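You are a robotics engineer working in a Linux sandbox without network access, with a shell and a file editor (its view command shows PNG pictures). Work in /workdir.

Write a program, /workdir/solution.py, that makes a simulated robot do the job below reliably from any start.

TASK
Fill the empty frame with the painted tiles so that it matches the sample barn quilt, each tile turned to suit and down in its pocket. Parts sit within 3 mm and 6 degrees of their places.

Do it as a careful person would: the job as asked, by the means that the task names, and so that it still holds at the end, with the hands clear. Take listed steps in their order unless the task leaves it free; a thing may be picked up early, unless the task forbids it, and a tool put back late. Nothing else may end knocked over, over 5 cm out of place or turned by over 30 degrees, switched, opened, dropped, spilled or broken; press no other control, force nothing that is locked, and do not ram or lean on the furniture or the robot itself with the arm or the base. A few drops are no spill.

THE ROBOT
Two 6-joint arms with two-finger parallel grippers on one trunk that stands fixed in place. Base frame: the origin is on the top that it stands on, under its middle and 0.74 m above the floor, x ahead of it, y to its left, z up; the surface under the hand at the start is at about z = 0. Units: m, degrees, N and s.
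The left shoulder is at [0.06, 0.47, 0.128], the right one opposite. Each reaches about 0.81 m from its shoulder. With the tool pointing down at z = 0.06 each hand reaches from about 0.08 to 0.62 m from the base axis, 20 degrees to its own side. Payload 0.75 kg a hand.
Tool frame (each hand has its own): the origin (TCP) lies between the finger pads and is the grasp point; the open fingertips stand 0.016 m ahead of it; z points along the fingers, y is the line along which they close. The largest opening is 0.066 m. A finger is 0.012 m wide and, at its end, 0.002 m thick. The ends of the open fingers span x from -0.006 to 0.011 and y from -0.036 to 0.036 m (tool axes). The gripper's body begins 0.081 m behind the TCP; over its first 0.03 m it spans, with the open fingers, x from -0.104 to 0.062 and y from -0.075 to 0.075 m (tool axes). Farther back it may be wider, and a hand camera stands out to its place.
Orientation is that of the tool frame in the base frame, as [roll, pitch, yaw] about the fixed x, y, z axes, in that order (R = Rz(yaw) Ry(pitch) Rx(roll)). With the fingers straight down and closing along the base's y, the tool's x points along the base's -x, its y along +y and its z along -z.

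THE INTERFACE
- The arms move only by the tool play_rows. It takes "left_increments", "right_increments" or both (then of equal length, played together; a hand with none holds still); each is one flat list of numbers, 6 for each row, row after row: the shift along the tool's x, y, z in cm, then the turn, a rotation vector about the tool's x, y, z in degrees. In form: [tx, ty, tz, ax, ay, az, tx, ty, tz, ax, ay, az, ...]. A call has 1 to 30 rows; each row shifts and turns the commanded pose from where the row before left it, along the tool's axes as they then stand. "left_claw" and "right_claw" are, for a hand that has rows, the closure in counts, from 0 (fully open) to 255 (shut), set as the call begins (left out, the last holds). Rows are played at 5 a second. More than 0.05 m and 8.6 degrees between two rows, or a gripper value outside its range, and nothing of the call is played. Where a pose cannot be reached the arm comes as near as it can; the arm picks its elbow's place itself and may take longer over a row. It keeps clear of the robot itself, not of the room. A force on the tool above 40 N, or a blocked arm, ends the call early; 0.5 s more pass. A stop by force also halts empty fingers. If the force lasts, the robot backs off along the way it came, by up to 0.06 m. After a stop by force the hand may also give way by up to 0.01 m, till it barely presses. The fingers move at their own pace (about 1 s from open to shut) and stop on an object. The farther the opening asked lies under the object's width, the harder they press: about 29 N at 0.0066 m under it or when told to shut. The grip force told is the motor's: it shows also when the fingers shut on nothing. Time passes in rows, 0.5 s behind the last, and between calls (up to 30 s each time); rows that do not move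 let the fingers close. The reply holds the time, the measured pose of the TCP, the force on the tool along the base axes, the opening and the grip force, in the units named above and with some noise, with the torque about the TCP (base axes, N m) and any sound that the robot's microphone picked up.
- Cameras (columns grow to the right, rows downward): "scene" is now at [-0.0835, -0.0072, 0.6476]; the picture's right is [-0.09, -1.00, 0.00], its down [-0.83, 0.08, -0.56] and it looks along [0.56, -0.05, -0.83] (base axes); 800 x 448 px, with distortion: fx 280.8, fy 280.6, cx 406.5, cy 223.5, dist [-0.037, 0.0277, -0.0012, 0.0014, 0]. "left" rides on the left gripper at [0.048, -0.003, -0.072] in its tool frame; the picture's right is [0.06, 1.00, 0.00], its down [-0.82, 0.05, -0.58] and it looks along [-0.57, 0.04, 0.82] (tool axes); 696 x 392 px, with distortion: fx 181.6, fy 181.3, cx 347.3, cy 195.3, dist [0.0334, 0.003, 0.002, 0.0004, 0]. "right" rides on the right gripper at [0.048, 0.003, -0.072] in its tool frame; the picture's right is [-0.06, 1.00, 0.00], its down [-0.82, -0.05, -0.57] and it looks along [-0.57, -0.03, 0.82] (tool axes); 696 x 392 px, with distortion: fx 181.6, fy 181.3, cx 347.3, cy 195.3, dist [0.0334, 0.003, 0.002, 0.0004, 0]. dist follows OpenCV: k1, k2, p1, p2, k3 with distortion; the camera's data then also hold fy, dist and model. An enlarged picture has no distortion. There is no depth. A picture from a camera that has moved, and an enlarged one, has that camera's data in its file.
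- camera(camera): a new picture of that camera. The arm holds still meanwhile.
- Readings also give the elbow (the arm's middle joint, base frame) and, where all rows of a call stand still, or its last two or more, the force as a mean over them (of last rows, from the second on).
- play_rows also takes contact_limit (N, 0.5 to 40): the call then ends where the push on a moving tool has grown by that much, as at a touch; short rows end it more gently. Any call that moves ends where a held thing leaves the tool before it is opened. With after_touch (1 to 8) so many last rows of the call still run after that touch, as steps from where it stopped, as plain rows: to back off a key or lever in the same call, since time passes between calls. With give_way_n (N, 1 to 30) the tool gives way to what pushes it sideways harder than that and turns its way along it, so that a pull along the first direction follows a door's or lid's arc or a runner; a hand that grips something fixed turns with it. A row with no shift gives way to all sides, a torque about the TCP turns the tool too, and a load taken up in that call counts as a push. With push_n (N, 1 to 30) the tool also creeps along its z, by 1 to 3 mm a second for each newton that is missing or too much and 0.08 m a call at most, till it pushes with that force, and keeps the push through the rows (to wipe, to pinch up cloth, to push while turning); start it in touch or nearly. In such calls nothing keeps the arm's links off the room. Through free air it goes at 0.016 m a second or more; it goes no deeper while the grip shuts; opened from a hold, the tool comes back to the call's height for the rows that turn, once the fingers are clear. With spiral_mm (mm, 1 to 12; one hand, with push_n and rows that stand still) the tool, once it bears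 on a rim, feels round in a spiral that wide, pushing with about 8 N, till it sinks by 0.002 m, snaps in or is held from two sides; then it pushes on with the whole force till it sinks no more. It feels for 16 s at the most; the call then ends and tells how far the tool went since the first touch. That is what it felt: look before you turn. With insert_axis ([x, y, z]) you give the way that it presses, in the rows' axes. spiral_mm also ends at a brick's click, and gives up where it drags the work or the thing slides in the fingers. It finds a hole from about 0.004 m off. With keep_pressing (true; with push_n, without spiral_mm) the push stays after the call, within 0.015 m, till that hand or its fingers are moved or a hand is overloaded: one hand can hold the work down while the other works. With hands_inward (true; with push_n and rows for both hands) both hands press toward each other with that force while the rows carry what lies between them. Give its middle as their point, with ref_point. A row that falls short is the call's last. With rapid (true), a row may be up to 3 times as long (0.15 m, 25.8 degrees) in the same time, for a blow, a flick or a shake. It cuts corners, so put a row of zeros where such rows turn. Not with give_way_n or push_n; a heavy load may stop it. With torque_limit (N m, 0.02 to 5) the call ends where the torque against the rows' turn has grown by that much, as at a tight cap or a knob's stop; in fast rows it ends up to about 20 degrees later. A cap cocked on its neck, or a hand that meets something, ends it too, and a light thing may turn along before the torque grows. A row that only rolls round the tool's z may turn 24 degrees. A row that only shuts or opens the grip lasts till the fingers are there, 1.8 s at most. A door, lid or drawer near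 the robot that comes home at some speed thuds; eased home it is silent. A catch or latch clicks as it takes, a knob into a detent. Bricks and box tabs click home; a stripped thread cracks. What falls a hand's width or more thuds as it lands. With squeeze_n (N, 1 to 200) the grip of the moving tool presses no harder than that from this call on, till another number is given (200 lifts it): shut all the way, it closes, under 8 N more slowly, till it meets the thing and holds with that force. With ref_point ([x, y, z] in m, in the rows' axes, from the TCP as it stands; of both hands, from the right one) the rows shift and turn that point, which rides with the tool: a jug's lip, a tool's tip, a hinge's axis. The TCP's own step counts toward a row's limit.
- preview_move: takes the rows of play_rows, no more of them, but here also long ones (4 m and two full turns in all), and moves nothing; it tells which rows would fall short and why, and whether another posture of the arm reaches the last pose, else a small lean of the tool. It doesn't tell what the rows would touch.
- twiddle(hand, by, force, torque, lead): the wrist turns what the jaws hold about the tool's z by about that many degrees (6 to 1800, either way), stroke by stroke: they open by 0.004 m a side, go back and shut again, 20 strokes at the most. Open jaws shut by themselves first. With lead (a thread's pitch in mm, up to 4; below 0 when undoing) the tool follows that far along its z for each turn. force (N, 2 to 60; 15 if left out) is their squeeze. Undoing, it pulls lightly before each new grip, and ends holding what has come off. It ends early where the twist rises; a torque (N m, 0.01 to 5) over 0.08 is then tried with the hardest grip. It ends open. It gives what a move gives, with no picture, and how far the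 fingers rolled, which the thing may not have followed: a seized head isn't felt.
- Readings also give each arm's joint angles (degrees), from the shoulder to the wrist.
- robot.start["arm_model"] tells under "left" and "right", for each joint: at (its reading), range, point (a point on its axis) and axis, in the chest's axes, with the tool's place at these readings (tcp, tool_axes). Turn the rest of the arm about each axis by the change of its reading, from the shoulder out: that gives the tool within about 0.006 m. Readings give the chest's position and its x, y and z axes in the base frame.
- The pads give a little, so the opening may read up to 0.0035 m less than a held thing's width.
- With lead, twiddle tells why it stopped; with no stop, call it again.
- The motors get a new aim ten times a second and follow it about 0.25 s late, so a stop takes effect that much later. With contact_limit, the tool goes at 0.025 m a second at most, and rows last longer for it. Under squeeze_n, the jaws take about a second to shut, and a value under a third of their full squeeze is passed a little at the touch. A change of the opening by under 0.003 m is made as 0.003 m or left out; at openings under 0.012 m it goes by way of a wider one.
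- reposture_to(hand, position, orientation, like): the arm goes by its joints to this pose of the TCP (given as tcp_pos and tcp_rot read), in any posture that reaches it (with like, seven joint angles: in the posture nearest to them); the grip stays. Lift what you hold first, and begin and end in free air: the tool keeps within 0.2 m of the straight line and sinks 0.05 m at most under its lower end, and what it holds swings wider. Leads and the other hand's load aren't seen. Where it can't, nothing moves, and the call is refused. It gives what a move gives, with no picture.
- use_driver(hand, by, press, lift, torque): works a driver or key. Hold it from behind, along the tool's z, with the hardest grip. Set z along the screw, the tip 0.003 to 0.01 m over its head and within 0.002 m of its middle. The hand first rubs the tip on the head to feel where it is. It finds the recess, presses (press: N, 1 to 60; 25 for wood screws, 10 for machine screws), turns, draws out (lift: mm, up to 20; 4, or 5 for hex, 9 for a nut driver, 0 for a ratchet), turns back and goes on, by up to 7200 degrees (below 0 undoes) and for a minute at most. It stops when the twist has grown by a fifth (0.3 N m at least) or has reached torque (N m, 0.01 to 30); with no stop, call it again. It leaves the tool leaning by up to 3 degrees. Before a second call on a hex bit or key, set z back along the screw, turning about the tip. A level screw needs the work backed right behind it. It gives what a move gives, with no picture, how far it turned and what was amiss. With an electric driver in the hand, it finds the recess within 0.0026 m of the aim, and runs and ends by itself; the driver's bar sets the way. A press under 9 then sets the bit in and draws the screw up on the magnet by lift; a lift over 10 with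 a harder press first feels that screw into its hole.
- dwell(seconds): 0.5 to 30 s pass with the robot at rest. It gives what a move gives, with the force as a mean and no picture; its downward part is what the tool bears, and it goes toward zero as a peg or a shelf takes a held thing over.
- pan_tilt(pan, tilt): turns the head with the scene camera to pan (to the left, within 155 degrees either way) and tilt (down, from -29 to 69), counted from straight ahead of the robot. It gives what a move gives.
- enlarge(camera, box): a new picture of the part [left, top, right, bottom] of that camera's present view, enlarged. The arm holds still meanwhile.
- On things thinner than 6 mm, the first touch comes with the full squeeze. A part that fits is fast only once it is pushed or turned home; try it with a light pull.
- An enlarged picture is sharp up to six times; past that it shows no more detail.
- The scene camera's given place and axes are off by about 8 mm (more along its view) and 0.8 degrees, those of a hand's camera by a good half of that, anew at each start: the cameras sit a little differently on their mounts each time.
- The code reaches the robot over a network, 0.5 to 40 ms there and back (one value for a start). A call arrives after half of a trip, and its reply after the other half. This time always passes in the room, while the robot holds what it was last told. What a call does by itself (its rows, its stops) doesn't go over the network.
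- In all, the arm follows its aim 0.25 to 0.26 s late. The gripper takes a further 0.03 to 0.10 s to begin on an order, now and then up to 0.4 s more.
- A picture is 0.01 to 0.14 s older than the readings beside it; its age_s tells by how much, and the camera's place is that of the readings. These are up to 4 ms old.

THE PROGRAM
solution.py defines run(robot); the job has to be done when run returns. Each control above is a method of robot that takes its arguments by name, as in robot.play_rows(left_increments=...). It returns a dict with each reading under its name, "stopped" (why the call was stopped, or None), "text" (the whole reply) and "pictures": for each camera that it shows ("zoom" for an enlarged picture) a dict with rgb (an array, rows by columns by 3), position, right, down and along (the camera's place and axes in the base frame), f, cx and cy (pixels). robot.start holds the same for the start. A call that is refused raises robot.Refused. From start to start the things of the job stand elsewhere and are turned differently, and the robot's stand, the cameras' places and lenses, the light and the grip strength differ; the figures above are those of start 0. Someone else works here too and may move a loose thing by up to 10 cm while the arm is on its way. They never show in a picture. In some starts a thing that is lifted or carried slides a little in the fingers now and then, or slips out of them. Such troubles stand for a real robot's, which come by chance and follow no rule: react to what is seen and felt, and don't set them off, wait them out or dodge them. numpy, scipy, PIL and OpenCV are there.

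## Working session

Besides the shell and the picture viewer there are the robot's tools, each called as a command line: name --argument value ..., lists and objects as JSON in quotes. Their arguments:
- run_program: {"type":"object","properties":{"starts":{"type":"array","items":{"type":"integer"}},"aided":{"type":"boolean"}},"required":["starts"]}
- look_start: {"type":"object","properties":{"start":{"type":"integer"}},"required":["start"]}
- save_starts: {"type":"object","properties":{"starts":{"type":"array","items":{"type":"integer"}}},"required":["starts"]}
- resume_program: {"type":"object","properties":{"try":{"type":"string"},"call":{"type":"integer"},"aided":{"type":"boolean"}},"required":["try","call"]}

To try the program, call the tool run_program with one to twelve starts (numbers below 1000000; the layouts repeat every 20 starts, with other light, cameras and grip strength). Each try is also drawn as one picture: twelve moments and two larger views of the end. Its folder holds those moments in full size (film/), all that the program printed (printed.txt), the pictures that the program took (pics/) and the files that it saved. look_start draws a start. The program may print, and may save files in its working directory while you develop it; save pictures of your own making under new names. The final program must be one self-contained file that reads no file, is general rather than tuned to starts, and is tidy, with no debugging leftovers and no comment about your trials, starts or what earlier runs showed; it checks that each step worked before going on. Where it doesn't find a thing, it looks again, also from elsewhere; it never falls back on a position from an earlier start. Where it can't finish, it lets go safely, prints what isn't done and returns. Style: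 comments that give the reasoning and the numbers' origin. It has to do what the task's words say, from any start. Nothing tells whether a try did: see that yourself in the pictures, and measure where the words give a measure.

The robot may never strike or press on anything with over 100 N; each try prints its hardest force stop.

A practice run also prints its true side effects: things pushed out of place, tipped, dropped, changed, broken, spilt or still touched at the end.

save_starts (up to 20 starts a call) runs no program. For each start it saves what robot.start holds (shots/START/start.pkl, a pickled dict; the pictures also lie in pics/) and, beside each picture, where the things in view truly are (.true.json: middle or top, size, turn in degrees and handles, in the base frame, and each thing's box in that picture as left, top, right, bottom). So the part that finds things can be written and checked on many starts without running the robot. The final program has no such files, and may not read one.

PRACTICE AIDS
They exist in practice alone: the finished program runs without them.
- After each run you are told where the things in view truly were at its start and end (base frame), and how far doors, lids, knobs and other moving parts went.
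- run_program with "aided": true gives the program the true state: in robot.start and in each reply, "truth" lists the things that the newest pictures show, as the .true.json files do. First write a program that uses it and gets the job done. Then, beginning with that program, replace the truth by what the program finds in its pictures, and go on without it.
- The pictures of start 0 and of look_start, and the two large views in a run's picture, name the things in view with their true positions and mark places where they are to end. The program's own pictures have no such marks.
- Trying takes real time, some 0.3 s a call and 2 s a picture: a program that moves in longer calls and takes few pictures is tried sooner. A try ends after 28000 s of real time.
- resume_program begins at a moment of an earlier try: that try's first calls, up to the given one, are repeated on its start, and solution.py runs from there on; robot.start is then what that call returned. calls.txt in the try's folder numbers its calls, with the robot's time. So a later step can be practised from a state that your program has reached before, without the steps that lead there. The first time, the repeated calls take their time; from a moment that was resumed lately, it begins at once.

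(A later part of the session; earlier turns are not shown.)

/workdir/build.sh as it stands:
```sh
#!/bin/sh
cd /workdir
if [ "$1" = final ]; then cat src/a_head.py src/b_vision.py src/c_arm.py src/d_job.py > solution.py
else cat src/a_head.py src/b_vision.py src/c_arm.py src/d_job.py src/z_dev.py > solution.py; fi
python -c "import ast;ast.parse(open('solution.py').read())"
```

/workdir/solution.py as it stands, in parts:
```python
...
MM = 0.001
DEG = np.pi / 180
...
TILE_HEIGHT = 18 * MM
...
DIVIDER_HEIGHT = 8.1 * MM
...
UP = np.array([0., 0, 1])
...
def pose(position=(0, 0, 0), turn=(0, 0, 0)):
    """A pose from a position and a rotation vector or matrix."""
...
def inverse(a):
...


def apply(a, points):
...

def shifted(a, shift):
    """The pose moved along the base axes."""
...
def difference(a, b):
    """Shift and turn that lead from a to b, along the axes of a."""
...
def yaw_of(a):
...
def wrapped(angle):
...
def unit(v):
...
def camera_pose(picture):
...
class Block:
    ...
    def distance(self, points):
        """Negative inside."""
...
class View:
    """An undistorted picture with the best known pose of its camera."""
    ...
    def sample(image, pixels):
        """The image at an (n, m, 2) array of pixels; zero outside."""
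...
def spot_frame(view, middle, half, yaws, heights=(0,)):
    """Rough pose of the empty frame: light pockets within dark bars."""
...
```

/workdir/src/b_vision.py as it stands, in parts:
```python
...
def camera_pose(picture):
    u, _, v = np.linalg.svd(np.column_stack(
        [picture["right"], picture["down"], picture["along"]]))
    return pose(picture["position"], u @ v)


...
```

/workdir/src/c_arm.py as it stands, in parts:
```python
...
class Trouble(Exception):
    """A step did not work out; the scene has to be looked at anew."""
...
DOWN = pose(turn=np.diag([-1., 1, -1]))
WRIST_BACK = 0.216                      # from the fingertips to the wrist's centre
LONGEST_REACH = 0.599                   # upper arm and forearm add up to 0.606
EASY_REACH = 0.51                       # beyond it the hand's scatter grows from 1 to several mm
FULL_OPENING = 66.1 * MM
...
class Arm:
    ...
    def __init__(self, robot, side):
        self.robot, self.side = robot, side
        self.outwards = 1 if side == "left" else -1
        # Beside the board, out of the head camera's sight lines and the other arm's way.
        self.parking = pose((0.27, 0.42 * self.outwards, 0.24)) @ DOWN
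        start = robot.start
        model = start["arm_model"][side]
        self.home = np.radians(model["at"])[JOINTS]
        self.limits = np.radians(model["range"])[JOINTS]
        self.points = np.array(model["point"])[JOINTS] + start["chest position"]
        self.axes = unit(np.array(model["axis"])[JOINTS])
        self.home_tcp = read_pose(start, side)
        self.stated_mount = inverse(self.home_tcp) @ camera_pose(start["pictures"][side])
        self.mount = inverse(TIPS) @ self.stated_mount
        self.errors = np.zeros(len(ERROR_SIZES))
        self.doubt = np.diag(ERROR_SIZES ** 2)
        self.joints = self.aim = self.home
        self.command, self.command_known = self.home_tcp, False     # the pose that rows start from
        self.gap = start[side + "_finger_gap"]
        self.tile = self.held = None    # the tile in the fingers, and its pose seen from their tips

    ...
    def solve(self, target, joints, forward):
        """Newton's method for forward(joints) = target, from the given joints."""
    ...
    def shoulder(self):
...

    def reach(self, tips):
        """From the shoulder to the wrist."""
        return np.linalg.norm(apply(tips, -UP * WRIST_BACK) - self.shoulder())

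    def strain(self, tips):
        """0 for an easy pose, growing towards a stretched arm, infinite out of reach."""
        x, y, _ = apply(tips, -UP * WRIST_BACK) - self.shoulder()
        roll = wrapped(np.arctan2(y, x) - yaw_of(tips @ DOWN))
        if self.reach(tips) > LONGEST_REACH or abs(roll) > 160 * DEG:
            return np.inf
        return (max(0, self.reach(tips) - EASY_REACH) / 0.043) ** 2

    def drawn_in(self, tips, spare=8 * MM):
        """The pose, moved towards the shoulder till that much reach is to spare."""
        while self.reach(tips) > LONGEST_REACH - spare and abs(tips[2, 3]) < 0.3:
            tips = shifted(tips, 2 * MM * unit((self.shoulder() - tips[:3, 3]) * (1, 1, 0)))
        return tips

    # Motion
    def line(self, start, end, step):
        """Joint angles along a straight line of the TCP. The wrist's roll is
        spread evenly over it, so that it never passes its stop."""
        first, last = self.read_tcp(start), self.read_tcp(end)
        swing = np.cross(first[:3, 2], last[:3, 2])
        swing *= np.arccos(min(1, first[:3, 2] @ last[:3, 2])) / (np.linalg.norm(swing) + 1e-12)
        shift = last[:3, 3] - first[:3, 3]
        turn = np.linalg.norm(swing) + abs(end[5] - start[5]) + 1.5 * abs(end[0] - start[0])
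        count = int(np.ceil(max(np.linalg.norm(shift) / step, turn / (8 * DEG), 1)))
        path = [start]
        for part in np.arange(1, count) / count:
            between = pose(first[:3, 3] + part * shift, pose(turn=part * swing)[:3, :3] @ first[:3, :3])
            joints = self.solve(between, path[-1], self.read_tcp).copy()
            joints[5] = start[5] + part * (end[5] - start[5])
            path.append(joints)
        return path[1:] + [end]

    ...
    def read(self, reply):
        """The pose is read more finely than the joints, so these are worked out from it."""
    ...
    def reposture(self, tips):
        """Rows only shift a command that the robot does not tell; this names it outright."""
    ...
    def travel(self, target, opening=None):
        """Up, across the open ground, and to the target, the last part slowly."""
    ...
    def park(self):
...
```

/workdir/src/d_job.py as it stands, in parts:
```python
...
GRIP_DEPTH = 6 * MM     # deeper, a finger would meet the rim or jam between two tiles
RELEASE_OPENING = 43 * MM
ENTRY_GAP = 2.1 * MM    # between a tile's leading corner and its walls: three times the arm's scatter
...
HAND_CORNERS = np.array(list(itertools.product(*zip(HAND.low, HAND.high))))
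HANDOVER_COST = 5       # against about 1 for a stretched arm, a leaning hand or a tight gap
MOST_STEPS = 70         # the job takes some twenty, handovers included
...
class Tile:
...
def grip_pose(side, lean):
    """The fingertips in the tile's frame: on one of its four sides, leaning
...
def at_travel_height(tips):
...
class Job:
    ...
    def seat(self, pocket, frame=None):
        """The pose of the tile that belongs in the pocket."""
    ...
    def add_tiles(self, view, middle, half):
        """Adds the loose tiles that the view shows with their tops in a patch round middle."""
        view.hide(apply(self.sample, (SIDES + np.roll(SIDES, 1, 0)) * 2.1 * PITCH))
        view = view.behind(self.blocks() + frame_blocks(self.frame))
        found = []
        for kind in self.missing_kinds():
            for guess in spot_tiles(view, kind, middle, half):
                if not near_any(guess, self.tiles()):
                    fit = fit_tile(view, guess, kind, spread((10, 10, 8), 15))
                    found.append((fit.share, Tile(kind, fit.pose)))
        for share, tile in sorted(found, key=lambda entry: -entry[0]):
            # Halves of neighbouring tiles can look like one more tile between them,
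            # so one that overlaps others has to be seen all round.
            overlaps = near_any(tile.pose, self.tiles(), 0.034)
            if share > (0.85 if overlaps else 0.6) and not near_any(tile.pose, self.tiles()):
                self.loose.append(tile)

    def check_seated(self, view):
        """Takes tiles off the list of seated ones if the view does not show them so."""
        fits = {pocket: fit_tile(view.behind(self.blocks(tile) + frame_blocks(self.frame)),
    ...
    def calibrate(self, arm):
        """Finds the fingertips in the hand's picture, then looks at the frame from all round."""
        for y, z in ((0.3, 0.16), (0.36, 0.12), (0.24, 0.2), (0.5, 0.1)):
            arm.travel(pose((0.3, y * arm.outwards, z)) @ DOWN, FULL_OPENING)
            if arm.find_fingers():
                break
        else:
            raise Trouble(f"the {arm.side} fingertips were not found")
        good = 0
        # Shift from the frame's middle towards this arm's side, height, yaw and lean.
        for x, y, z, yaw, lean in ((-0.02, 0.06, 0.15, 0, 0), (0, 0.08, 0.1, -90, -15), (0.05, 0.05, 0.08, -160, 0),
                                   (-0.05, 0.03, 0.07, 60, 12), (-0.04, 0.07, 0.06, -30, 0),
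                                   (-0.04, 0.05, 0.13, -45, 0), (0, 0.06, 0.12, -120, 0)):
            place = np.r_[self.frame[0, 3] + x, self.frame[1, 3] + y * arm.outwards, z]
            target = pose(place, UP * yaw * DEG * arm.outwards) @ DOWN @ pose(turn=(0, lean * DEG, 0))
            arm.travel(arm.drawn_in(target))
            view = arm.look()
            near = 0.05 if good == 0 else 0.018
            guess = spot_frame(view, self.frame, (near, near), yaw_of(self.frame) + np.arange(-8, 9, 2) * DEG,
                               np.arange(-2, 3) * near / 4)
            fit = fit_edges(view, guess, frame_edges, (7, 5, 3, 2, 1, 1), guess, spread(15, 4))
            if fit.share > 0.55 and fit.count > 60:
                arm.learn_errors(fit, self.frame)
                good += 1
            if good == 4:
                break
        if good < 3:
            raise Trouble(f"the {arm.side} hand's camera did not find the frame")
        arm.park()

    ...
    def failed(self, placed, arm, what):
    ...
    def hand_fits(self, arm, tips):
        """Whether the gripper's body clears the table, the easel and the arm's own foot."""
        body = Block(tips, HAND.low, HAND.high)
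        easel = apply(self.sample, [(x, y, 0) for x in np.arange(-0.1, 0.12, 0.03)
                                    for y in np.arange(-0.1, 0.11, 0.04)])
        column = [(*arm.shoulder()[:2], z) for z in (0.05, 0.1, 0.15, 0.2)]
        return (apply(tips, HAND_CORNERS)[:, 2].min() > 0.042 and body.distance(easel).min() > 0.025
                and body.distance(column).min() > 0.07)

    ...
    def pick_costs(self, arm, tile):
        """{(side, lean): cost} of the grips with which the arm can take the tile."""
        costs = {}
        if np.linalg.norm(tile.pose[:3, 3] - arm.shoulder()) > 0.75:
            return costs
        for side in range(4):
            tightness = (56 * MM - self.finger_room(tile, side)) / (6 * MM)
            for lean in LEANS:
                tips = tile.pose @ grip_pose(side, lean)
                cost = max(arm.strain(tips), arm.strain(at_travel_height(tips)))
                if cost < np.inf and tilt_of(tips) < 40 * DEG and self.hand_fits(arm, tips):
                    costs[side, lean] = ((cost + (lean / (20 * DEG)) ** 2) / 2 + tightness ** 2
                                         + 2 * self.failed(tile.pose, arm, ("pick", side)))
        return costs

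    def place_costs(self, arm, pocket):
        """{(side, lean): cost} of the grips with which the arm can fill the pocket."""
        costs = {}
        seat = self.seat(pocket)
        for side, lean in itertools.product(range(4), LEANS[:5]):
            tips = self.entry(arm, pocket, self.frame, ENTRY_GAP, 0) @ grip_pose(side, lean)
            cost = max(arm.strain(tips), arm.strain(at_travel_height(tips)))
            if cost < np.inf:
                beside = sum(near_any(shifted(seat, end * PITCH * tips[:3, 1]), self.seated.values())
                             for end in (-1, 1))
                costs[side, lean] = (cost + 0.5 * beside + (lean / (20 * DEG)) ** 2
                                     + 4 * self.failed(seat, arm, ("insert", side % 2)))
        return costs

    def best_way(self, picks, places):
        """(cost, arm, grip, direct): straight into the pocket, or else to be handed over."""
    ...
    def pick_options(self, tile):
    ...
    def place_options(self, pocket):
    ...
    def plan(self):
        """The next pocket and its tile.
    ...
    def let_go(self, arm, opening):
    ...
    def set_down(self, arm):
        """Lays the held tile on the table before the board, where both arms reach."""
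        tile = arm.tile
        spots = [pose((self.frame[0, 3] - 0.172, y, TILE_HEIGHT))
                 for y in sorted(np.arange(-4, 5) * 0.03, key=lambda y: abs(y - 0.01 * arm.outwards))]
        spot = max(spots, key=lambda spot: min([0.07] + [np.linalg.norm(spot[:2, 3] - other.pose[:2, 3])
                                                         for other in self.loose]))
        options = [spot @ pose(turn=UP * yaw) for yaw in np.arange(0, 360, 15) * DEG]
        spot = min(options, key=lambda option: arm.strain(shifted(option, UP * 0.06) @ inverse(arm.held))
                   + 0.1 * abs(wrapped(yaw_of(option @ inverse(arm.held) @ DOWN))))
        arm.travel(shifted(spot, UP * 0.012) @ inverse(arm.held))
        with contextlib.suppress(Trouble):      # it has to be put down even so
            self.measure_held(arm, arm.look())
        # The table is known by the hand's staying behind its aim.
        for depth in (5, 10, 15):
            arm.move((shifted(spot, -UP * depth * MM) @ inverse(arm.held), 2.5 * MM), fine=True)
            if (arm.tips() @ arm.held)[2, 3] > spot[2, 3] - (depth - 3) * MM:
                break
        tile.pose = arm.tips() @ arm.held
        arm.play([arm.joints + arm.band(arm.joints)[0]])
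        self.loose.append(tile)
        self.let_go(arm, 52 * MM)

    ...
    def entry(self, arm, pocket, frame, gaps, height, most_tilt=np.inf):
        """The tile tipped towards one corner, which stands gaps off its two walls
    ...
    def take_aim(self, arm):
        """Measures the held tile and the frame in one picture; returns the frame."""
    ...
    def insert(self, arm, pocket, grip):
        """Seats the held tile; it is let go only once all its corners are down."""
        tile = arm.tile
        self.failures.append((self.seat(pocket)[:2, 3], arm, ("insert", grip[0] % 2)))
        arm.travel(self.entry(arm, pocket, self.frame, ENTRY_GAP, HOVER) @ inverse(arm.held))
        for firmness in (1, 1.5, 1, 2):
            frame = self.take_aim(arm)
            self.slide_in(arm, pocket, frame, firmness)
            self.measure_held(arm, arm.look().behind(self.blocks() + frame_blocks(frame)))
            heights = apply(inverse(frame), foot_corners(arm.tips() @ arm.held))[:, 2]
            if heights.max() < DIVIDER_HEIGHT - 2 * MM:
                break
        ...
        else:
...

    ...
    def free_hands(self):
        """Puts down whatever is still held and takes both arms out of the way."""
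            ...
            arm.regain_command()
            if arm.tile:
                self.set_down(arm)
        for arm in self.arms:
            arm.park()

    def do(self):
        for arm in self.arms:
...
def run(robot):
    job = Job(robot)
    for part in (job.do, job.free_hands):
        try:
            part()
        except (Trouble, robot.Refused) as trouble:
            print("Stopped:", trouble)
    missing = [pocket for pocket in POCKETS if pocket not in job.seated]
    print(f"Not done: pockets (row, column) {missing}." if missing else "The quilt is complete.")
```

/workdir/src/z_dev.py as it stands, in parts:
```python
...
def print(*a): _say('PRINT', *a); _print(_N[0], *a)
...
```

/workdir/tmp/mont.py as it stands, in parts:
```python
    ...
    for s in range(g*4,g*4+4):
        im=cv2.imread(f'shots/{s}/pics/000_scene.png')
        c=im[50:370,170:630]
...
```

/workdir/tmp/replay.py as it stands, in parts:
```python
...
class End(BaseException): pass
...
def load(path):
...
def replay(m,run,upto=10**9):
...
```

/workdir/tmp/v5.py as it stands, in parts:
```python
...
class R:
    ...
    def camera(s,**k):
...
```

```bash
cd /workdir && cat tmp/replay.py; python - <<'E'
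import json,numpy as np,pickle
def swing(w,out):
    x,y,z=np.array(w)-(0.06,0.47*out,0.128); r=np.hypot(x,y)
    a=np.arctan2(z,r)+np.arccos(min(1,np.hypot(r,z)/0.606))+np.radians(11.3)
    return 0.3*np.cos(a)*y*out/r
for s in range(20):
    T=json.load(open(f'shots/{s}/pics/000_scene.true.json'))['things']
    o=[]
    for t in T:
        x,y,z=t['centre']; out=1 if y>0 else -1
        v=[swing((x,y,h+0.216),out) for h in (0.07,0.021)]
        if v[0]>0.04: o.append('(%d,%d) %d/%d'%(x*1e3,y*1e3,v[0]*1e3,v[1]*1e3))
    print(s,len(T),o, 'ymin',min(t['centre'][1] for t in T),'ymax',max(t['centre'][1] for t in T))
st,log=pickle.load(open('runs/012_start25/log.pkl','rb'))
for i,(n,k,r) in enumerate(log):
    if 'right_joint angles' in r:
        q=np.radians(r['right_joint angles']); v=0.3*np.sin(-q[1])*np.sin(q[0])
        if v>0.045: print(i+1,n,round(v*1e3),r['right_joint angles'],r['right_elbow'],r['right_tcp_pos'],r['stopped'])
E
grep " cal " runs/012_start25/trace.txt; sed -n 180,200p runs/012_start25/trace.txt | cut -c1-260
```

```text
"""replay.py RUN [old]: feeds the recorded replies to the present (or that run's) program."""
import sys,pickle,cv2,numpy as np,types; sys.path.insert(0,'tmp')
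from pics import files
class End(BaseException): pass
class Replay:
    class Refused(Exception): pass
    def __init__(s,run,upto=10**9):
        s.start,s.log=pickle.load(open(run+'/log.pkl','rb')); s.F=files(run); s.n=0; s.upto=upto
    def __getattr__(s,name):
        def call(**kw):
            if s.n>=min(len(s.log),s.upto): raise End()
            n,k,r=s.log[s.n]; s.n+=1
            if n!=name or (name=='play_rows' and [a for a in k if 'incr' in a]!=[a for a in kw if 'incr' in a]): print('diverged at',s.n,n,name); raise End()
            r=dict(r); r['pictures']={a:dict(p,rgb=cv2.imread(s.F[s.n])[...,::-1].copy()) for a,p in r['pictures'].items()}
            return r
        return call
def load(path):
    m=types.ModuleType('m'); exec(compile(open(path).read(),path,'exec'),m.__dict__); return m
def replay(m,run,upto=10**9):
    try: m.run(Replay(run,upto))
    except End: pass
if __name__=='__main__':
    m=load(sys.argv[1]+'/solution.py' if 'old' in sys.argv else 'solution.py'); replay(m,sys.argv[1]); open('tmp/trace.txt','w').write('\n'.join(m._OUT))
0 16 ['(213,-309) 74/50', '(181,-225) 46/18'] ymin -0.425 ymax 0.331
1 16 ['(244,-296) 48/26', '(257,333) 48/29'] ymin -0.379 ymax 0.431
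2 16 ['(203,-335) 88/65'] ymin -0.466 ymax 0.322
3 16 ['(196,-299) 83/57'] ymin -0.462 ymax 0.341
4 16 ['(270,359) 40/25', '(233,-363) 64/46'] ymin -0.388 ymax 0.359
5 16 ['(177,315) 105/78', '(185,-314) 98/71', '(263,-341) 45/27'] ymin -0.368 ymax 0.38
6 16 ['(187,-239) 53/26'] ymin -0.416 ymax 0.336
7 16 ['(225,272) 51/26', '(204,-388) 80/63'] ymin -0.449 ymax 0.316
8 16 ['(225,-317) 67/45'] ymin -0.452 ymax 0.337
9 16 ['(219,-370) 73/55', '(239,282) 47/24'] ymin -0.44 ymax 0.331
10 16 ['(267,-357) 42/26', '(178,-228) 50/22', '(246,358) 55/38'] ymin -0.357 ymax 0.42
11 16 ['(232,-402) 52/39'] ymin -0.436 ymax 0.281
12 16 ['(179,-225) 47/19', '(222,-388) 65/50', '(259,-310) 43/23'] ymin -0.431 ymax 0.331
13 16 ['(182,379) 105/86', '(203,-258) 57/30', '(229,-341) 68/47'] ymin -0.424 ymax 0.379
14 16 ['(196,240) 49/22', '(194,-287) 78/52'] ymin -0.382 ymax 0.401
15 16 ['(202,-365) 89/69'] ymin -0.488 ymax 0.323
16 16 ['(186,-279) 79/52', '(178,265) 76/47', '(261,-358) 45/29'] ymin -0.438 ymax 0.387
17 16 [] ymin -0.404 ymax 0.334
18 16 ['(220,-311) 69/46', '(212,300) 71/47', '(177,-221) 45/17'] ymin -0.371 ymax 0.433
19 16 ['(196,-340) 95/72', '(187,233) 49/21', '(221,-417) 49/39'] ymin -0.441 ymax 0.272
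92 play_rows 90 [67.3, -19.0, 0.0, 141.9, -22.6, 61.0, -15.1] [0.0441, -0.5079, 0.4312] [0.2006, -0.3073, 0.0801] None
93 play_rows 104 [75.8, -21.0, 0.0, 143.5, -21.2, 64.4, -8.0] [0.047, -0.52, 0.4289] [0.1681, -0.3077, 0.0799] None
95 play_rows 79 [78.9, -15.5, 0.0, 148.3, -24.3, 55.4, 0.6] [0.056, -0.4929, 0.433] [0.1607, -0.3075, 0.042] None
97 play_rows 66 [77.3, -13.1, 0.0, 149.6, -25.8, 51.2, 1.0] [0.0579, -0.4801, 0.4339] [0.1656, -0.3083, 0.0288] None
98 play_rows 65 [77.3, -12.9, 0.0, 149.6, -26.0, 51.2, 1.3] [0.058, -0.4791, 0.434] [0.1662, -0.3088, 0.0283] None
147 play_rows 83 [38.3, -26.5, 0.0, 123.9, -1.4, 76.9, 52.3] [-0.0029, -0.5199, 0.4231] [0.2488, -0.3272, 0.1855] stopped in row 13 (right hand): the arm was blocked; the commanded pose is now the measured one
148 play_rows 84 [38.3, -26.9, 0.0, 121.9, -1.4, 79.0, 52.0] [-0.0049, -0.5209, 0.4231] [0.2488, -0.3268, 0.1976] None
149 reposture_to 84 [38.2, -26.8, 0.0, 122.4, -1.3, 78.7, 51.7] [-0.0049, -0.5209, 0.4231] [0.2486, -0.3276, 0.1946] None
18 cal [-12.3  -3.    0.9  -0.   -0.1   0.8] [-0.28  0.18 -0.05 -1.24] [ 2.8 -0.8  0.6  0.1 -0.6 -2.8] [-0.42 -0.21  0.05]
31 cal [ 8.2  1.4  0.2 -0.1 -0.2  1.5] [ 0.73 -0.46 -3.03  2.03] [ 3.5 -0.6 -0.1  0.2 -0.3 -0.6] [ 0.18  0.45 -0.98]
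147 STOPPED stopped in row 13 (right hand): the arm was blocked; the commanded pose is now the measured one
147 PRINT Looking again: the right arm stopped: stopped in row 13 (right hand): the arm was blocked; the commanded pose is now the measured one
148   move r [ 256. -332.  179.] err [ 0.1  0.4  2.1  0.2 -0.3  0.1] el 122 F [-1.7, -1.1, -4.3] gap 55.8  2
150   move r [ 270. -420.  240.] err [-0.5  0.5  1.1  0.1 -0.1 -0. ] el 111 F [-3.4, -0.6, -3.9] gap 55.8  2
151     headtile 0.89 50 [ 1.4 -1.1 -0.1 -0.6  0.3 -0.1] z 32.9
151     headtile 0.96 50 [ 1.7 -1.1 -0.1 -0.2  0.2 -0.1] z 32.9
151     headtile 0.94 51 [ 1.4 -0.4  0.  -0.1  0.1  0.1] z 33.0
151     headtile 1.0 53 [ 1.6 -0.2 -0.1  0.4  0.1  0.1] z 32.9
151     headtile 0.96 55 [ 1.5 -0.6 -0.1 -0.7  0.1 -0.3] z 32.9
151     headtile 0.96 52 [ 0.5 -1.   0.1  0.2  0.2  0.3] z 33.1
153 survey 6 10 p473,141,26/1 b170,314,22/12 p404,384,25/1 t176,210,25/13 b476,79,25/1 r270,-342,23/1 t312,-234,24/1 p181,-179,21/14 b376,-169,23/1 r445,-200,27/1
153 PICK right pink [ 181. -179.   21.] tilt 14 2 0 t 303.6
154   move r [ 182. -179.   70.] err [ 0.2  0.4  1.7  0.4 -0.3  0. ] el 124 F [2.4, 6.3, -1.4] gap 55.8  3
155     tile 1.0 66 [-2.3 -1.   2.   0.8  0.7  2.4] z 23.4
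156   move r [ 177. -179.   32.] err [ 0.3  1.2 -0.7  0.  -0.1 -0.1] el 128 F [0.4, 1.3, 2.7] gap 55.8  1
157     tile 0.98 65 [ 0.2 -0.1 -0.1 -0.1 -0.4 -0.2] z 23.4
158   move r [ 181. -179.   18.] err [-0.1 -0.9 -0.  -0.4 -0.1 -0.1] el 129 F [-1.0, -0.4, 2.3] gap 55.8 fine 1
159   claw 0 39.0 25.4 [ 180.8 -179.1   17. ]
159 INSERT (1, 2) right lean 0 yaw 1
160   move r [337.   4.  59.] err [-1.3  0.5  0.2  0.2 -0.  -0.1] el 68 F [1.3, 1.1, 2.7] gap 39.0  4
161     tile 1.0 56 [-0.8 -0.4  0.8 -0.2 -0.7 -0.1] z 66.2
```

```bash
cd /workdir && python - <<'E'
import cv2,numpy as np,glob,json
ims=[]
for s in (0,3,5,13,16,19):
    f=f'shots/{s}/pics/000_scene.png'; c=json.load(open(f.replace('.png','.json')))
    im=cv2.imread(f)
    xs=np.arange(0.3,-0.25,-0.001); ys=np.arange(0.15,-0.15,-0.001)
    Y,X=np.meshgrid(ys,xs); P=np.dstack([X,Y,0*X]).reshape(-1,3)
    R=np.array([c['right'],c['down'],c['along']]); L=(P-c['position'])@R.T
    K=np.array([[c['f'],0,c['cx']],[0,c.get('fy',c['f']),c['cy']],[0,0,1]])
    px=cv2.projectPoints(L,np.zeros(3),np.zeros(3),K,np.array(c['dist']))[0].reshape(*X.shape,2).astype(np.float32)
    o=cv2.remap(im,px,None,cv2.INTER_LINEAR)
    for x,col in ((0.1,(0,255,0)),(0,(0,0,255)),(-0.1,(255,0,0))):
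        o[int(round((0.3-x)/0.001)),::4]=col
    cv2.putText(o,str(s),(5,25),0,0.9,(0,255,255),2); ims.append(o); print(c['position'])
cv2.imwrite('tmp/m20.png',np.hstack(ims))
E
python - <<'E'
import pickle
st,log=pickle.load(open('/workdir/runs/012_start25/log.pkl','rb'))
for i in (378,379,380,381,382):
    n,k,r=log[i]; print(i+1,n,r.get('text','')[:700].replace('\n',' | '))
E
```

```text
[-0.0835, -0.0072, 0.6476]
[-0.0928, -0.0134, 0.6394]
[-0.0974, -0.0068, 0.6348]
[-0.0925, -0.0048, 0.6386]
[-0.0924, -0.0051, 0.6387]
[-0.0782, -0.0177, 0.6561]
379 play_rows time_s: 733.5 | left_tcp_pos: [0.2434, 0.0439, 0.0397] | left_tcp_rot: [177.4, 46.0, 176.6] | left_contact_force: [-6.1, 11.2, 16.6] | left_torque: [-0.05, -0.1, -0.12] | left_finger_gap: 0.039 | left_finger_force: 25.2 | left_joint angles: [84.7, 28.0, 0.0, 100.5, -54.9, 61.2, 114.6] | left_elbow: [0.0779, 0.277, 0.365] | right_tcp_pos: [0.2693, -0.4167, 0.2617] | right_tcp_rot: [176.2, 1.7, 178.2] | right_contact_force: [-0.7, -0.2, -0.1] | right_torque: [0.01, -0.01, -0.02] | right_finger_gap: 0.0429 | right_finger_force: 0.1 | right_joint angles: [11.2, -28.4, 0.0, 110.6, 3.3, 95.3, 13.3] | right_elbow: [-0.028, -0.4879, 0.4201] | left joints allow a turn about the tool's z of: [290.0, -60.0] | chest position: [-0.0001, 0.
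380 enlarge 1.79 times; it has an f, cx and cy of its own
381 play_rows time_s: 737.2 | left_tcp_pos: [0.146, 0.0061, 0.0828] | left_tcp_rot: [174.6, 43.6, 174.9] | left_contact_force: [1.4, 8.2, -1.2] | left_torque: [-0.12, 0.02, -0.16] | left_finger_gap: 0.039 | left_finger_force: 25.6 | left_joint angles: [96.3, 30.4, 0.0, 85.3, -44.4, 77.6, 108.6] | left_elbow: [0.0379, 0.2679, 0.3571] | left hand out of reach, approached as far as the arm can: row 10 (row 10: the arm would meet the robot's body; short by 0.004 m and 0.0 degrees) | right_tcp_pos: [0.2693, -0.4167, 0.2617] | right_tcp_rot: [176.2, 1.7, 178.2] | right_contact_force: [0.2, -0.7, 0.7] | right_torque: [0.01, -0.02, 0.01] | right_finger_gap: 0.0429 | right_finger_force: 0.1 | right_joint angles: [11.2, -28.4, 0.0, 110.6, 3.3, 95
382 play_rows time_s: 739.5 | left_tcp_pos: [0.1451, 0.0049, 0.1058] | left_tcp_rot: [173.9, 43.6, 174.4] | left_contact_force: [0.3, -2.5, -4.2] | left_torque: [-0.13, 0.03, -0.12] | left_finger_gap: 0.039 | left_finger_force: 24.9 | left_joint angles: [96.4, 28.9, 0.0, 82.9, -43.8, 80.8, 105.6] | left_elbow: [0.0379, 0.274, 0.3617] | right_tcp_pos: [0.2693, -0.4167, 0.2617] | right_tcp_rot: [176.2, 1.7, 178.2] | right_contact_force: [0.2, -0.4, 0.0] | right_torque: [0.0, 0.05, 0.01] | right_finger_gap: 0.0429 | right_finger_force: 0.0 | right_joint angles: [11.2, -28.4, 0.0, 110.6, 3.3, 95.3, 13.3] | right_elbow: [-0.028, -0.4879, 0.4201] | left joints allow a turn about the tool's z of: [150.0, -70.0] | chest position: [-0.0001, 0.0, 0.1
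383 reposture_to time_s: 740.2 | left_tcp_pos: [0.1448, 0.0057, 0.1057] | left_tcp_rot: [173.5, 43.5, 174.1] | left_contact_force: [-0.3, -4.8, -0.3] | left_torque: [-0.14, -0.02, -0.1] | left_finger_gap: 0.039 | left_finger_force: 25.1 | left_joint angles: [96.4, 28.9, 0.0, 82.9, -43.7, 80.9, 105.4] | left_elbow: [0.0379, 0.274, 0.3617] | right_tcp_pos: [0.2693, -0.4167, 0.2617] | right_tcp_rot: [176.2, 1.7, 178.2] | right_contact_force: [0.2, -0.9, 1.0] | right_torque: [0.01, 0.03, 0.03] | right_finger_gap: 0.0429 | right_finger_force: 0.1 | right_joint angles: [11.2, -28.4, 0.0, 110.6, 3.3, 95.3, 13.3] | right_elbow: [-0.028, -0.4879, 0.4201] | chest position: [-0.0001, 0.0, 0.1281] | chest axes: [[1.0, 0.0, 0.0], [0.0, 1.0, 0.0], [0.0, 0.0
```

View /workdir/tmp/m20.png

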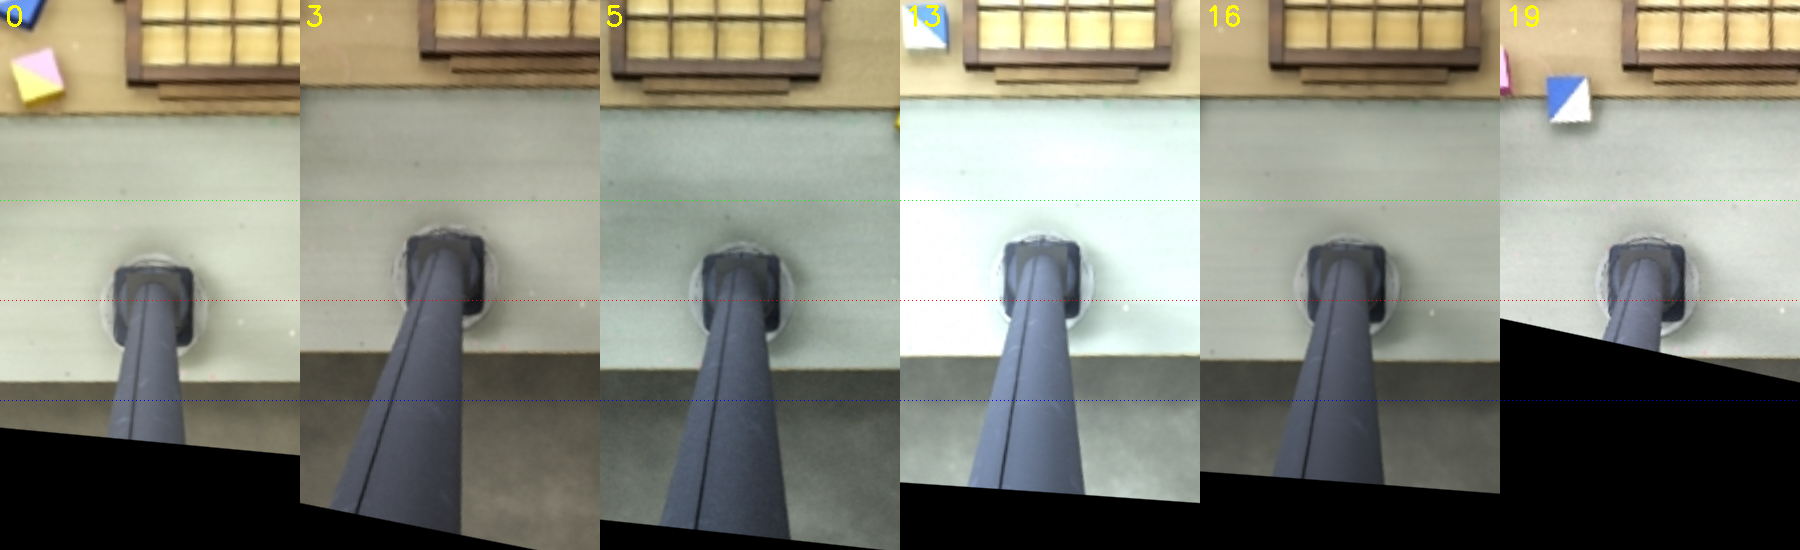

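```bash
cd /workdir && rm -rf src_012 && cp -r src src_012 && python - <<'E'
import re
def sub(path, old, new):
    s=open(path).read(); assert s.count(old)==1,(s.count(old),old); open(path,'w').write(s.replace(old,new))
A='src/c_arm.py'; J='src/d_job.py'
sub(A,'''LONGEST_REACH = 0.599                   # upper arm and forearm add up to 0.606
''','''LINK = 0.303                            # upper arm and forearm are about equally long
LONGEST_REACH = 2 * LINK - 7 * MM
FOOT_EDGE = 0.1                         # sideways from the shoulder; a wall may stand just beyond
''')
sub(A,"pose((0.27, 0.42 * self.outwards, 0.24))","pose((0.33, 0.42 * self.outwards, 0.24))")
sub(A,'''    def reach(self, tips):
        """From the shoulder to the wrist."""
        return np.linalg.norm(apply(tips, -UP * WRIST_BACK) - self.shoulder())

    def strain(self, tips):
        """0 for an easy pose, growing towards a stretched arm, infinite out of reach."""
        x, y, _ = apply(tips, -UP * WRIST_BACK) - self.shoulder()
        roll = wrapped(np.arctan2(y, x) - yaw_of(tips @ DOWN))
        if self.reach(tips) > LONGEST_REACH or abs(roll) > 160 * DEG:
            return np.inf
        return (max(0, self.reach(tips) - EASY_REACH) / 0.043) ** 2

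    def drawn_in(self, tips, spare=8 * MM):
        """The pose, moved towards the shoulder till that much reach is to spare."""
        while self.reach(tips) > LONGEST_REACH - spare and abs(tips[2, 3]) < 0.3:
            tips = shifted(tips, 2 * MM * unit((self.shoulder() - tips[:3, 3]) * (1, 1, 0)))
        return tips
''','''    def wrist(self, tips):
        """The wrist's centre, seen from the shoulder."""
        return apply(tips, -UP * WRIST_BACK) - self.shoulder()

    def reach(self, tips):
        return np.linalg.norm(self.wrist(tips))

    def elbow_out(self, tips):
        """How far the elbow's housing (0.11 wide) stands out sideways from the shoulder.

        With the hand near the arm's foot the upper arm leans back and outwards.
        Its crooked end lies 11.3 degrees behind the line to the elbow's joint.
        """
        x, y, z = self.wrist(tips)
        flat = np.hypot(x, y)
        slope = np.arctan2(z, flat) + np.arccos(min(1, self.reach(tips) / (2 * LINK))) + 11.3 * DEG
        return ((LINK * np.cos(slope) - 0.015) * y * self.outwards + 0.055 * abs(x)) / flat

    def strain(self, tips):
        """0 for an easy pose, growing towards a stretched or a cramped arm, infinite out of reach."""
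        x, y, _ = self.wrist(tips)
        roll = wrapped(np.arctan2(y, x) - yaw_of(tips @ DOWN))
        if self.reach(tips) > LONGEST_REACH or abs(roll) > 160 * DEG:
            return np.inf
        return ((max(0, self.reach(tips) - EASY_REACH) / 0.043) ** 2
                + (max(0, self.elbow_out(tips) - FOOT_EDGE) / 0.005) ** 2)

    def farther(self, tips, distance):
        """The pose moved level, away from the shoulder."""
        return shifted(tips, distance * unit((tips[:3, 3] - self.shoulder()) * (1, 1, 0)))

    def drawn_in(self, tips, spare=8 * MM):
        """The pose, moved towards the shoulder till that much reach is to spare."""
        while self.reach(tips) > LONGEST_REACH - spare and abs(tips[2, 3]) < 0.3:
            tips = self.farther(tips, -2 * MM)
        return tips
''')
sub(A,'''        """Joint angles along a straight line of the TCP. The wrist's roll is
        spread evenly over it, so that it never passes its stop."""
''','''        """Joint angles along a line of the TCP, which bends round the shoulder
        where the elbow would stand out. The wrist's roll is spread evenly over
        it, so that it never passes its stop."""
''')
sub(A,'''        path = [start]
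        for part''','''        widest = max(FOOT_EDGE, self.elbow_out(self.tips(start)), self.elbow_out(self.tips(end))) + 2 * MM
        path = [start]
        for part''')
sub(A,'''            joints = self.solve(between, path[-1], self.read_tcp).copy()
            joints[5] =''','''            for detour in np.arange(0, 0.1, 0.004):
                joints = self.solve(self.farther(between, detour), path[-1], self.read_tcp).copy()
                if self.elbow_out(self.tips(joints)) < widest:
                    break
            joints[5] =''')
sub(J,"HANDOVER_COST = 5       # against about 1 for a stretched arm, a leaning hand or a tight gap",
      "HANDOVER_COST = 3       # against about 1 for a stretched arm, a leaning hand or a tight gap")
sub(J,"((0.3, 0.16), (0.36, 0.12), (0.24, 0.2), (0.5, 0.1)):\n            arm.travel(pose((0.3, y * arm.outwards, z))",
      "((0.3, 0.16), (0.36, 0.12), (0.22, 0.2), (0.46, 0.1)):\n            arm.travel(pose((0.33, y * arm.outwards, z))")
sub(J,'''        """Whether the gripper's body clears the table, the easel and the arm's own foot."""''',
      '''        """Whether the gripper's body clears the table, the easel, the arm's own
        foot and the pole of the head camera."""''')
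sub(J,'''        column = [(*arm.shoulder()[:2], z) for z in (0.05, 0.1, 0.15, 0.2)]
''','''        columns = [(*foot, z) for foot in (arm.shoulder()[:2], (-0.025, 0)) for z in (0.05, 0.1, 0.15, 0.2)]
''')
sub(J,"body.distance(column).min()","body.distance(columns).min()")
sub(J,'''                    costs[side, lean] = ((cost + (lean / (20 * DEG)) ** 2) / 2 + tightness ** 2
''','''                    overhang = np.abs(apply(tips, HAND_CORNERS)[:, 1]).max() - abs(arm.shoulder()[1]) - FOOT_EDGE
                    cost += (lean / (20 * DEG)) ** 2 + (max(0, overhang) / 0.03) ** 2
                    costs[side, lean] = (cost / 2 + tightness ** 2
''')
sub(J,'''        """{(side, lean): cost} of the grips with which the arm can fill the pocket."""''',
'''        """{(side, lean): cost} of the grips with which the arm can fill the pocket.

        A hand that leans by 20 degrees rises or sinks as it slides the tile to
        its walls, which is worse than a handover.
        """''')
sub(J,"(cost + 0.5 * beside + (lean / (20 * DEG)) ** 2","(cost + 0.5 * beside + abs(lean / (10 * DEG)) ** 3")
sub(J,'''        spots = [pose((self.frame[0, 3] - 0.172, y, TILE_HEIGHT))
                 for y in sorted(np.arange(-4, 5) * 0.03, key=lambda y: abs(y - 0.01 * arm.outwards))]
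        spot = max(spots, key=lambda spot: min([0.07] + [np.linalg.norm(spot[:2, 3] - other.pose[:2, 3])
                                                         for other in self.loose]))
        options = [spot @ pose(turn=UP * yaw) for yaw in np.arange(0, 360, 15) * DEG]
        spot = min(options, key=lambda option: arm.strain(shifted(option, UP * 0.06) @ inverse(arm.held))
                   + 0.1 * abs(wrapped(yaw_of(option @ inverse(arm.held) @ DOWN))))
''','''
        def cost(spot):
            tips = spot @ inverse(arm.held)
            room = min([0.075] + [np.linalg.norm(spot[:2, 3] - other.pose[:2, 3]) for other in self.loose])
            return (arm.strain(at_travel_height(tips)) + 8 * (not self.hand_fits(arm, tips))
                    + ((0.075 - room) / 0.007) ** 2 + 3 * self.failed(spot, arm, "set down")
                    + 10 * abs(spot[1, 3]) + 0.2 * abs(yaw_of(tips @ DOWN)))

        # 0.172 from the frame's middle, a tile is just clear of the board's edge.
        spot = min((pose((self.frame[0, 3] - 0.172, y, TILE_HEIGHT), UP * yaw)
                    for y in np.arange(-5, 6) * 0.03 for yaw in np.arange(0, 360, 15) * DEG), key=cost)
        self.failures.append((spot[:2, 3], arm, "set down"))
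''')
sub(J,'''        self.loose.append(tile)
        self.let_go(arm, 52 * MM)
''','''        self.loose.append(tile)
        self.let_go(arm, 52 * MM)
        self.failures.pop()
''')
sub(J,'''            frame = self.take_aim(arm)
            self.slide_in''','''            frame = self.take_aim(arm)
            shift = difference(grip_pose(*grip), inverse(arm.held))
            if inverse(arm.held)[2, 3] < -DEEPEST_GRIP or abs(shift[4]) > 12 * DEG:
                raise Trouble("the tile has shifted too far in the fingers")
            self.slide_in''')
sub(J,"if heights.max() < DIVIDER_HEIGHT - 2 * MM:","if heights.max() < DIVIDER_HEIGHT - 1.1 * MM:    # the measure is good to a millimetre")
sub(J,'''RELEASE_OPENING =''','''DEEPEST_GRIP = 10.5 * MM    # with a finger on the rim, the tile is then still just in its pocket
RELEASE_OPENING =''')
sub(J,'''            if arm.tile:
                self.set_down(arm)
        for arm in self.arms:
            arm.park()
''','''            if arm.tile:
                self.set_down(arm)
        for arm in self.arms:
            arm.park()
            arm.reposture(arm.parking)      # a stop changes the command of the resting arm, too
''')
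sub(J,'''    for part in (job.do, job.free_hands):
        try:
            part()
        except (Trouble, robot.Refused) as trouble:
            print("Stopped:", trouble)
''','''    try:
        job.do()
    except (Trouble, robot.Refused) as trouble:
        print("Stopped:", trouble)
    for _ in range(4):
        with contextlib.suppress(Trouble, robot.Refused):
            job.free_hands()
            break
''')
E
./build.sh
cat > tmp/plan.py <<'E'
"""Offline planning on the saved starts: handovers, leans, reaches, elbow."""
import sys,json,pickle,cv2,numpy as np,collections; sys.path.insert(0,'tmp')
from replay import load
m=load('solution.py'); D=m.DEG
class R: pass
tot=collections.Counter()
for s in map(int,sys.argv[1:]):
    r=R(); r.start=pickle.load(open(f'shots/{s}/start.pkl','rb')); j=m.Job(r)
    p=dict(r.start['pictures']['scene']); c=json.load(open(f'shots/{s}/pics/000_scene.json'))
    K=np.array([[c['f'],0,c['cx']],[0,c['fy'],c['cy']],[0,0,1]]); p['rgb']=cv2.undistort(p['rgb'],K,np.array(c['dist']))
    v=m.View(p,m.camera_pose(p)); j.frame=m.spot_frame(v,m.pose((0.31,0,m.FLOOR_Z)),(0.09,0.14),np.arange(-24,25,3)*D)
    j.sample=m.pose((j.frame[0,3]+0.31,j.frame[1,3],0.13))@m.pose(turn=(0,-72*D,0))
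    j.pattern=pickle.load(open('tmp/pattern.pkl','rb'))
    for t in json.load(open(f'shots/{s}/pics/000_scene.true.json'))['things']:
        j.loose.append(m.Tile(t['name'].split()[0],m.pose(np.add(t['centre'],(0,0,0.009)),m.UP*(t['yaw']+180)*D)))
    o=[]
    while len(j.seated)<16 and len(o)<40:
        try: pocket,tile=j.plan()
        except m.Trouble as e: o.append(str(e)); break
        c,arm,grip,direct=j.best_way(j.pick_options(tile),j.place_options(pocket))
        tips=tile.pose@m.grip_pose(*grip); e=arm.elbow_out(m.at_travel_height(tips))
        txt='%s%d'%(arm.side[0],round(grip[1]/D))+(' E%d'%(e*1e3) if e>0.1 else '')+(' P%d'%(arm.reach(tips)*1e3) if arm.reach(tips)>0.56 else '')
        if direct:
            t=j.entry(arm,pocket,j.frame,0.002,0)@m.grip_pose(*grip); txt+=' R%d'%(arm.reach(t)*1e3) if arm.reach(t)>0.54 else ''
            j.loose.remove(tile); tile.pose=j.seat(pocket); j.seated[pocket]=tile; tot['lean%d'%abs(round(grip[1]/D))]+=1; tot['R%d'%(arm.reach(t)*100)]+=arm.reach(t)>0.53
        else:
            txt+=' H'; tot['H']+=1
            tile.pose=m.pose((j.frame[0,3]-0.172,0,0.018))@m.DOWN@m.inverse(m.grip_pose(grip[0],0)); tile.pose[2,3]=0.018
        o.append(txt)
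    print(s,(j.frame[:2,3]*1e3).round(),round(m.yaw_of(j.frame)/D),'|'.join(o))
print(sorted((k,int(v)) for k,v in tot.items() if v))
E
python - <<'E'
import sys,pickle; sys.path.insert(0,'/workdir/tmp')
from replay import *
m=load('runs/012_start21/solution.py'); J=[]
f=m.Job.calibrate
def g(s,a): J.append(s); raise End()
m.Job.calibrate=g; replay(m,'runs/012_start21'); pickle.dump(J[0].pattern,open('tmp/pattern.pkl','wb')); print(J[0].frame[:3,3],J[0].sample[:3,3])
E
time python tmp/plan.py $(seq 0 19)
```

```text
calls 6 real 3 cpu 3 INSERT 0 TRY 0 SETDOWN 0 INSPECT 0 survey 0
[0.32 0.02 0.01] [0.61 0.04 0.11]
0 [310. -80.] 0 r-10 R551|r0|r10|r0|l0 R547|l-10 R542|r-20 H|r0|l20 H|r0|l0|l-10|r10 P579|r0|l0|l10|r0|r0
1 [324.  16.] 0 l0 E102|l0 R544|r10|r0 R545|l0|l-10|r0|r0|l0|l0|l0|r0|r0 H|l0|l0|r0|r0
2 [316. -66.] 0 l-10 R558|r0|r0|r0|l0|l-10|r-20 H|r0|r0|l0|l0 R547|l-10 R552|r0|r0|l0|l-10 R541|r0
3 [336. -74.] 0 l-10 R566|r0 R542|r0|r0|l0 R554|l-10 R549|r30 H|r0|r0|l0|l10|r0|r10|r0|l-10|r10 P568|r0
4 [324. -26.] 0 r10 H|l-10|l10 R547|r0|r0|l0|l0|r0|r0|l0|l0|l10|r0|l-10 P578|l0|r0|r0
5 [312.  32.] 0 l0|l0|r10 R544|r10|l0|l0|l0|r0|l20 H|l0|l0|r0|r0|r20 H|l0|l0|l10|r0
6 [314. -76.] 0 r-10 R556|r0|r0|r0|l0 R546|l-10 R540|r30 H|l-20 H|r0|r0|l0|l10|r0|r0|l0|l0 R544|l-10 R549|r0
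7 [320. -66.] 0 r-10 R567|r0|r0|r0|l0 R540|l-10|r0|r0|l0|l-10|l10 R554|r10 P580|r10 E105|r0|l-10 R542|r0
8 [320. -56.] 0 l10 R543|r-10|r0|r0|l0|l-10|r0|r30 H|r0|l0|l0 R540|l10 R545|r10|r0|l0|l-10|r0
9 [304. -76.] 0 r-10 R550|r0|r0|r0|l0 R541|l-10|l30 H|r0|r0|l0|l10|r0|r-10 E102|l0|l0 R541|l-10 R546|r0
10 [312.  10.] 0 l0|l10 P564|r10|r0|l0|l0|r0|r0|l0|l0|l0|r0|r0 H|l0|r-10|l-10|r0
11 [330. -58.] 0 l10 R551|r0 R550|r0|r0|l0|l-10|l30 H|r0|r0|l0|l0 R546|l-20 H|r0|r0|r-10|r0|r0|r0
12 [296. -72.] 0 l10 R541|r-20 H|r0|r0|r0|l0|l-10|r0|r0|l0 P563|l0 R545|l10 R550|r0|r10|l-10|l-10 R540|r0
13 [322. -16.] 0 r-10 H|l0 R543|r-10 P580 R547|r0 R543|r0|l0|l0|r0|r0 E100|l0|l0|l20 H|r0|r0|l-10 P582|l0|l0|r0
14 [312.  44.] 0 l0|l0|l10|r10|l0|l0|r-10 P567|r0|l0 P560|l0|l0|r0|r-10 H|l0|r-10|r0|r0
15 [298. -72.] 0 r20 H|l10 R542|r0|r-20 H|r0|r0|l0|l-10|l20 H|r0|r0|l0|l10|l10 R551|r0|l0|r0|l-10 R540|r0
16 [322. -24.] 0 l0 R549|l10 R544|r10|r0 E101|l0|l0|r10 P587|r0|l10|l0|l-10|r0|r-10|l0|r0|r0
17 [300. -70.] 0 l10 R542|r0 P565|r0|r0|l0|l-10|r0 P564|r0|l0|l0 R545|r0|r0|r0|l0|l-10 P580 R540|r0
18 [320.  20.] 0 l0|l10|r10 R540|r0 R545|l0|l-10|r0|r-10|l0|l0|l0|r0|r0 H|l0|l0|r0|r0
19 [322. -74.] 0 r-10 R562|r0|r20 H|r0|r0|l-10 P587|l-10 R542|r0|r0|l0|l10|r0|r0|l0|l0 R545|r0 P572|r0 E106
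[('H', 24), ('R53', 27), ('R54', 40), ('R55', 11), ('R56', 3), ('lean0', 232), ('lean10', 88)]
real	0m21.117s
user	0m21.173s
sys	0m0.130s
```

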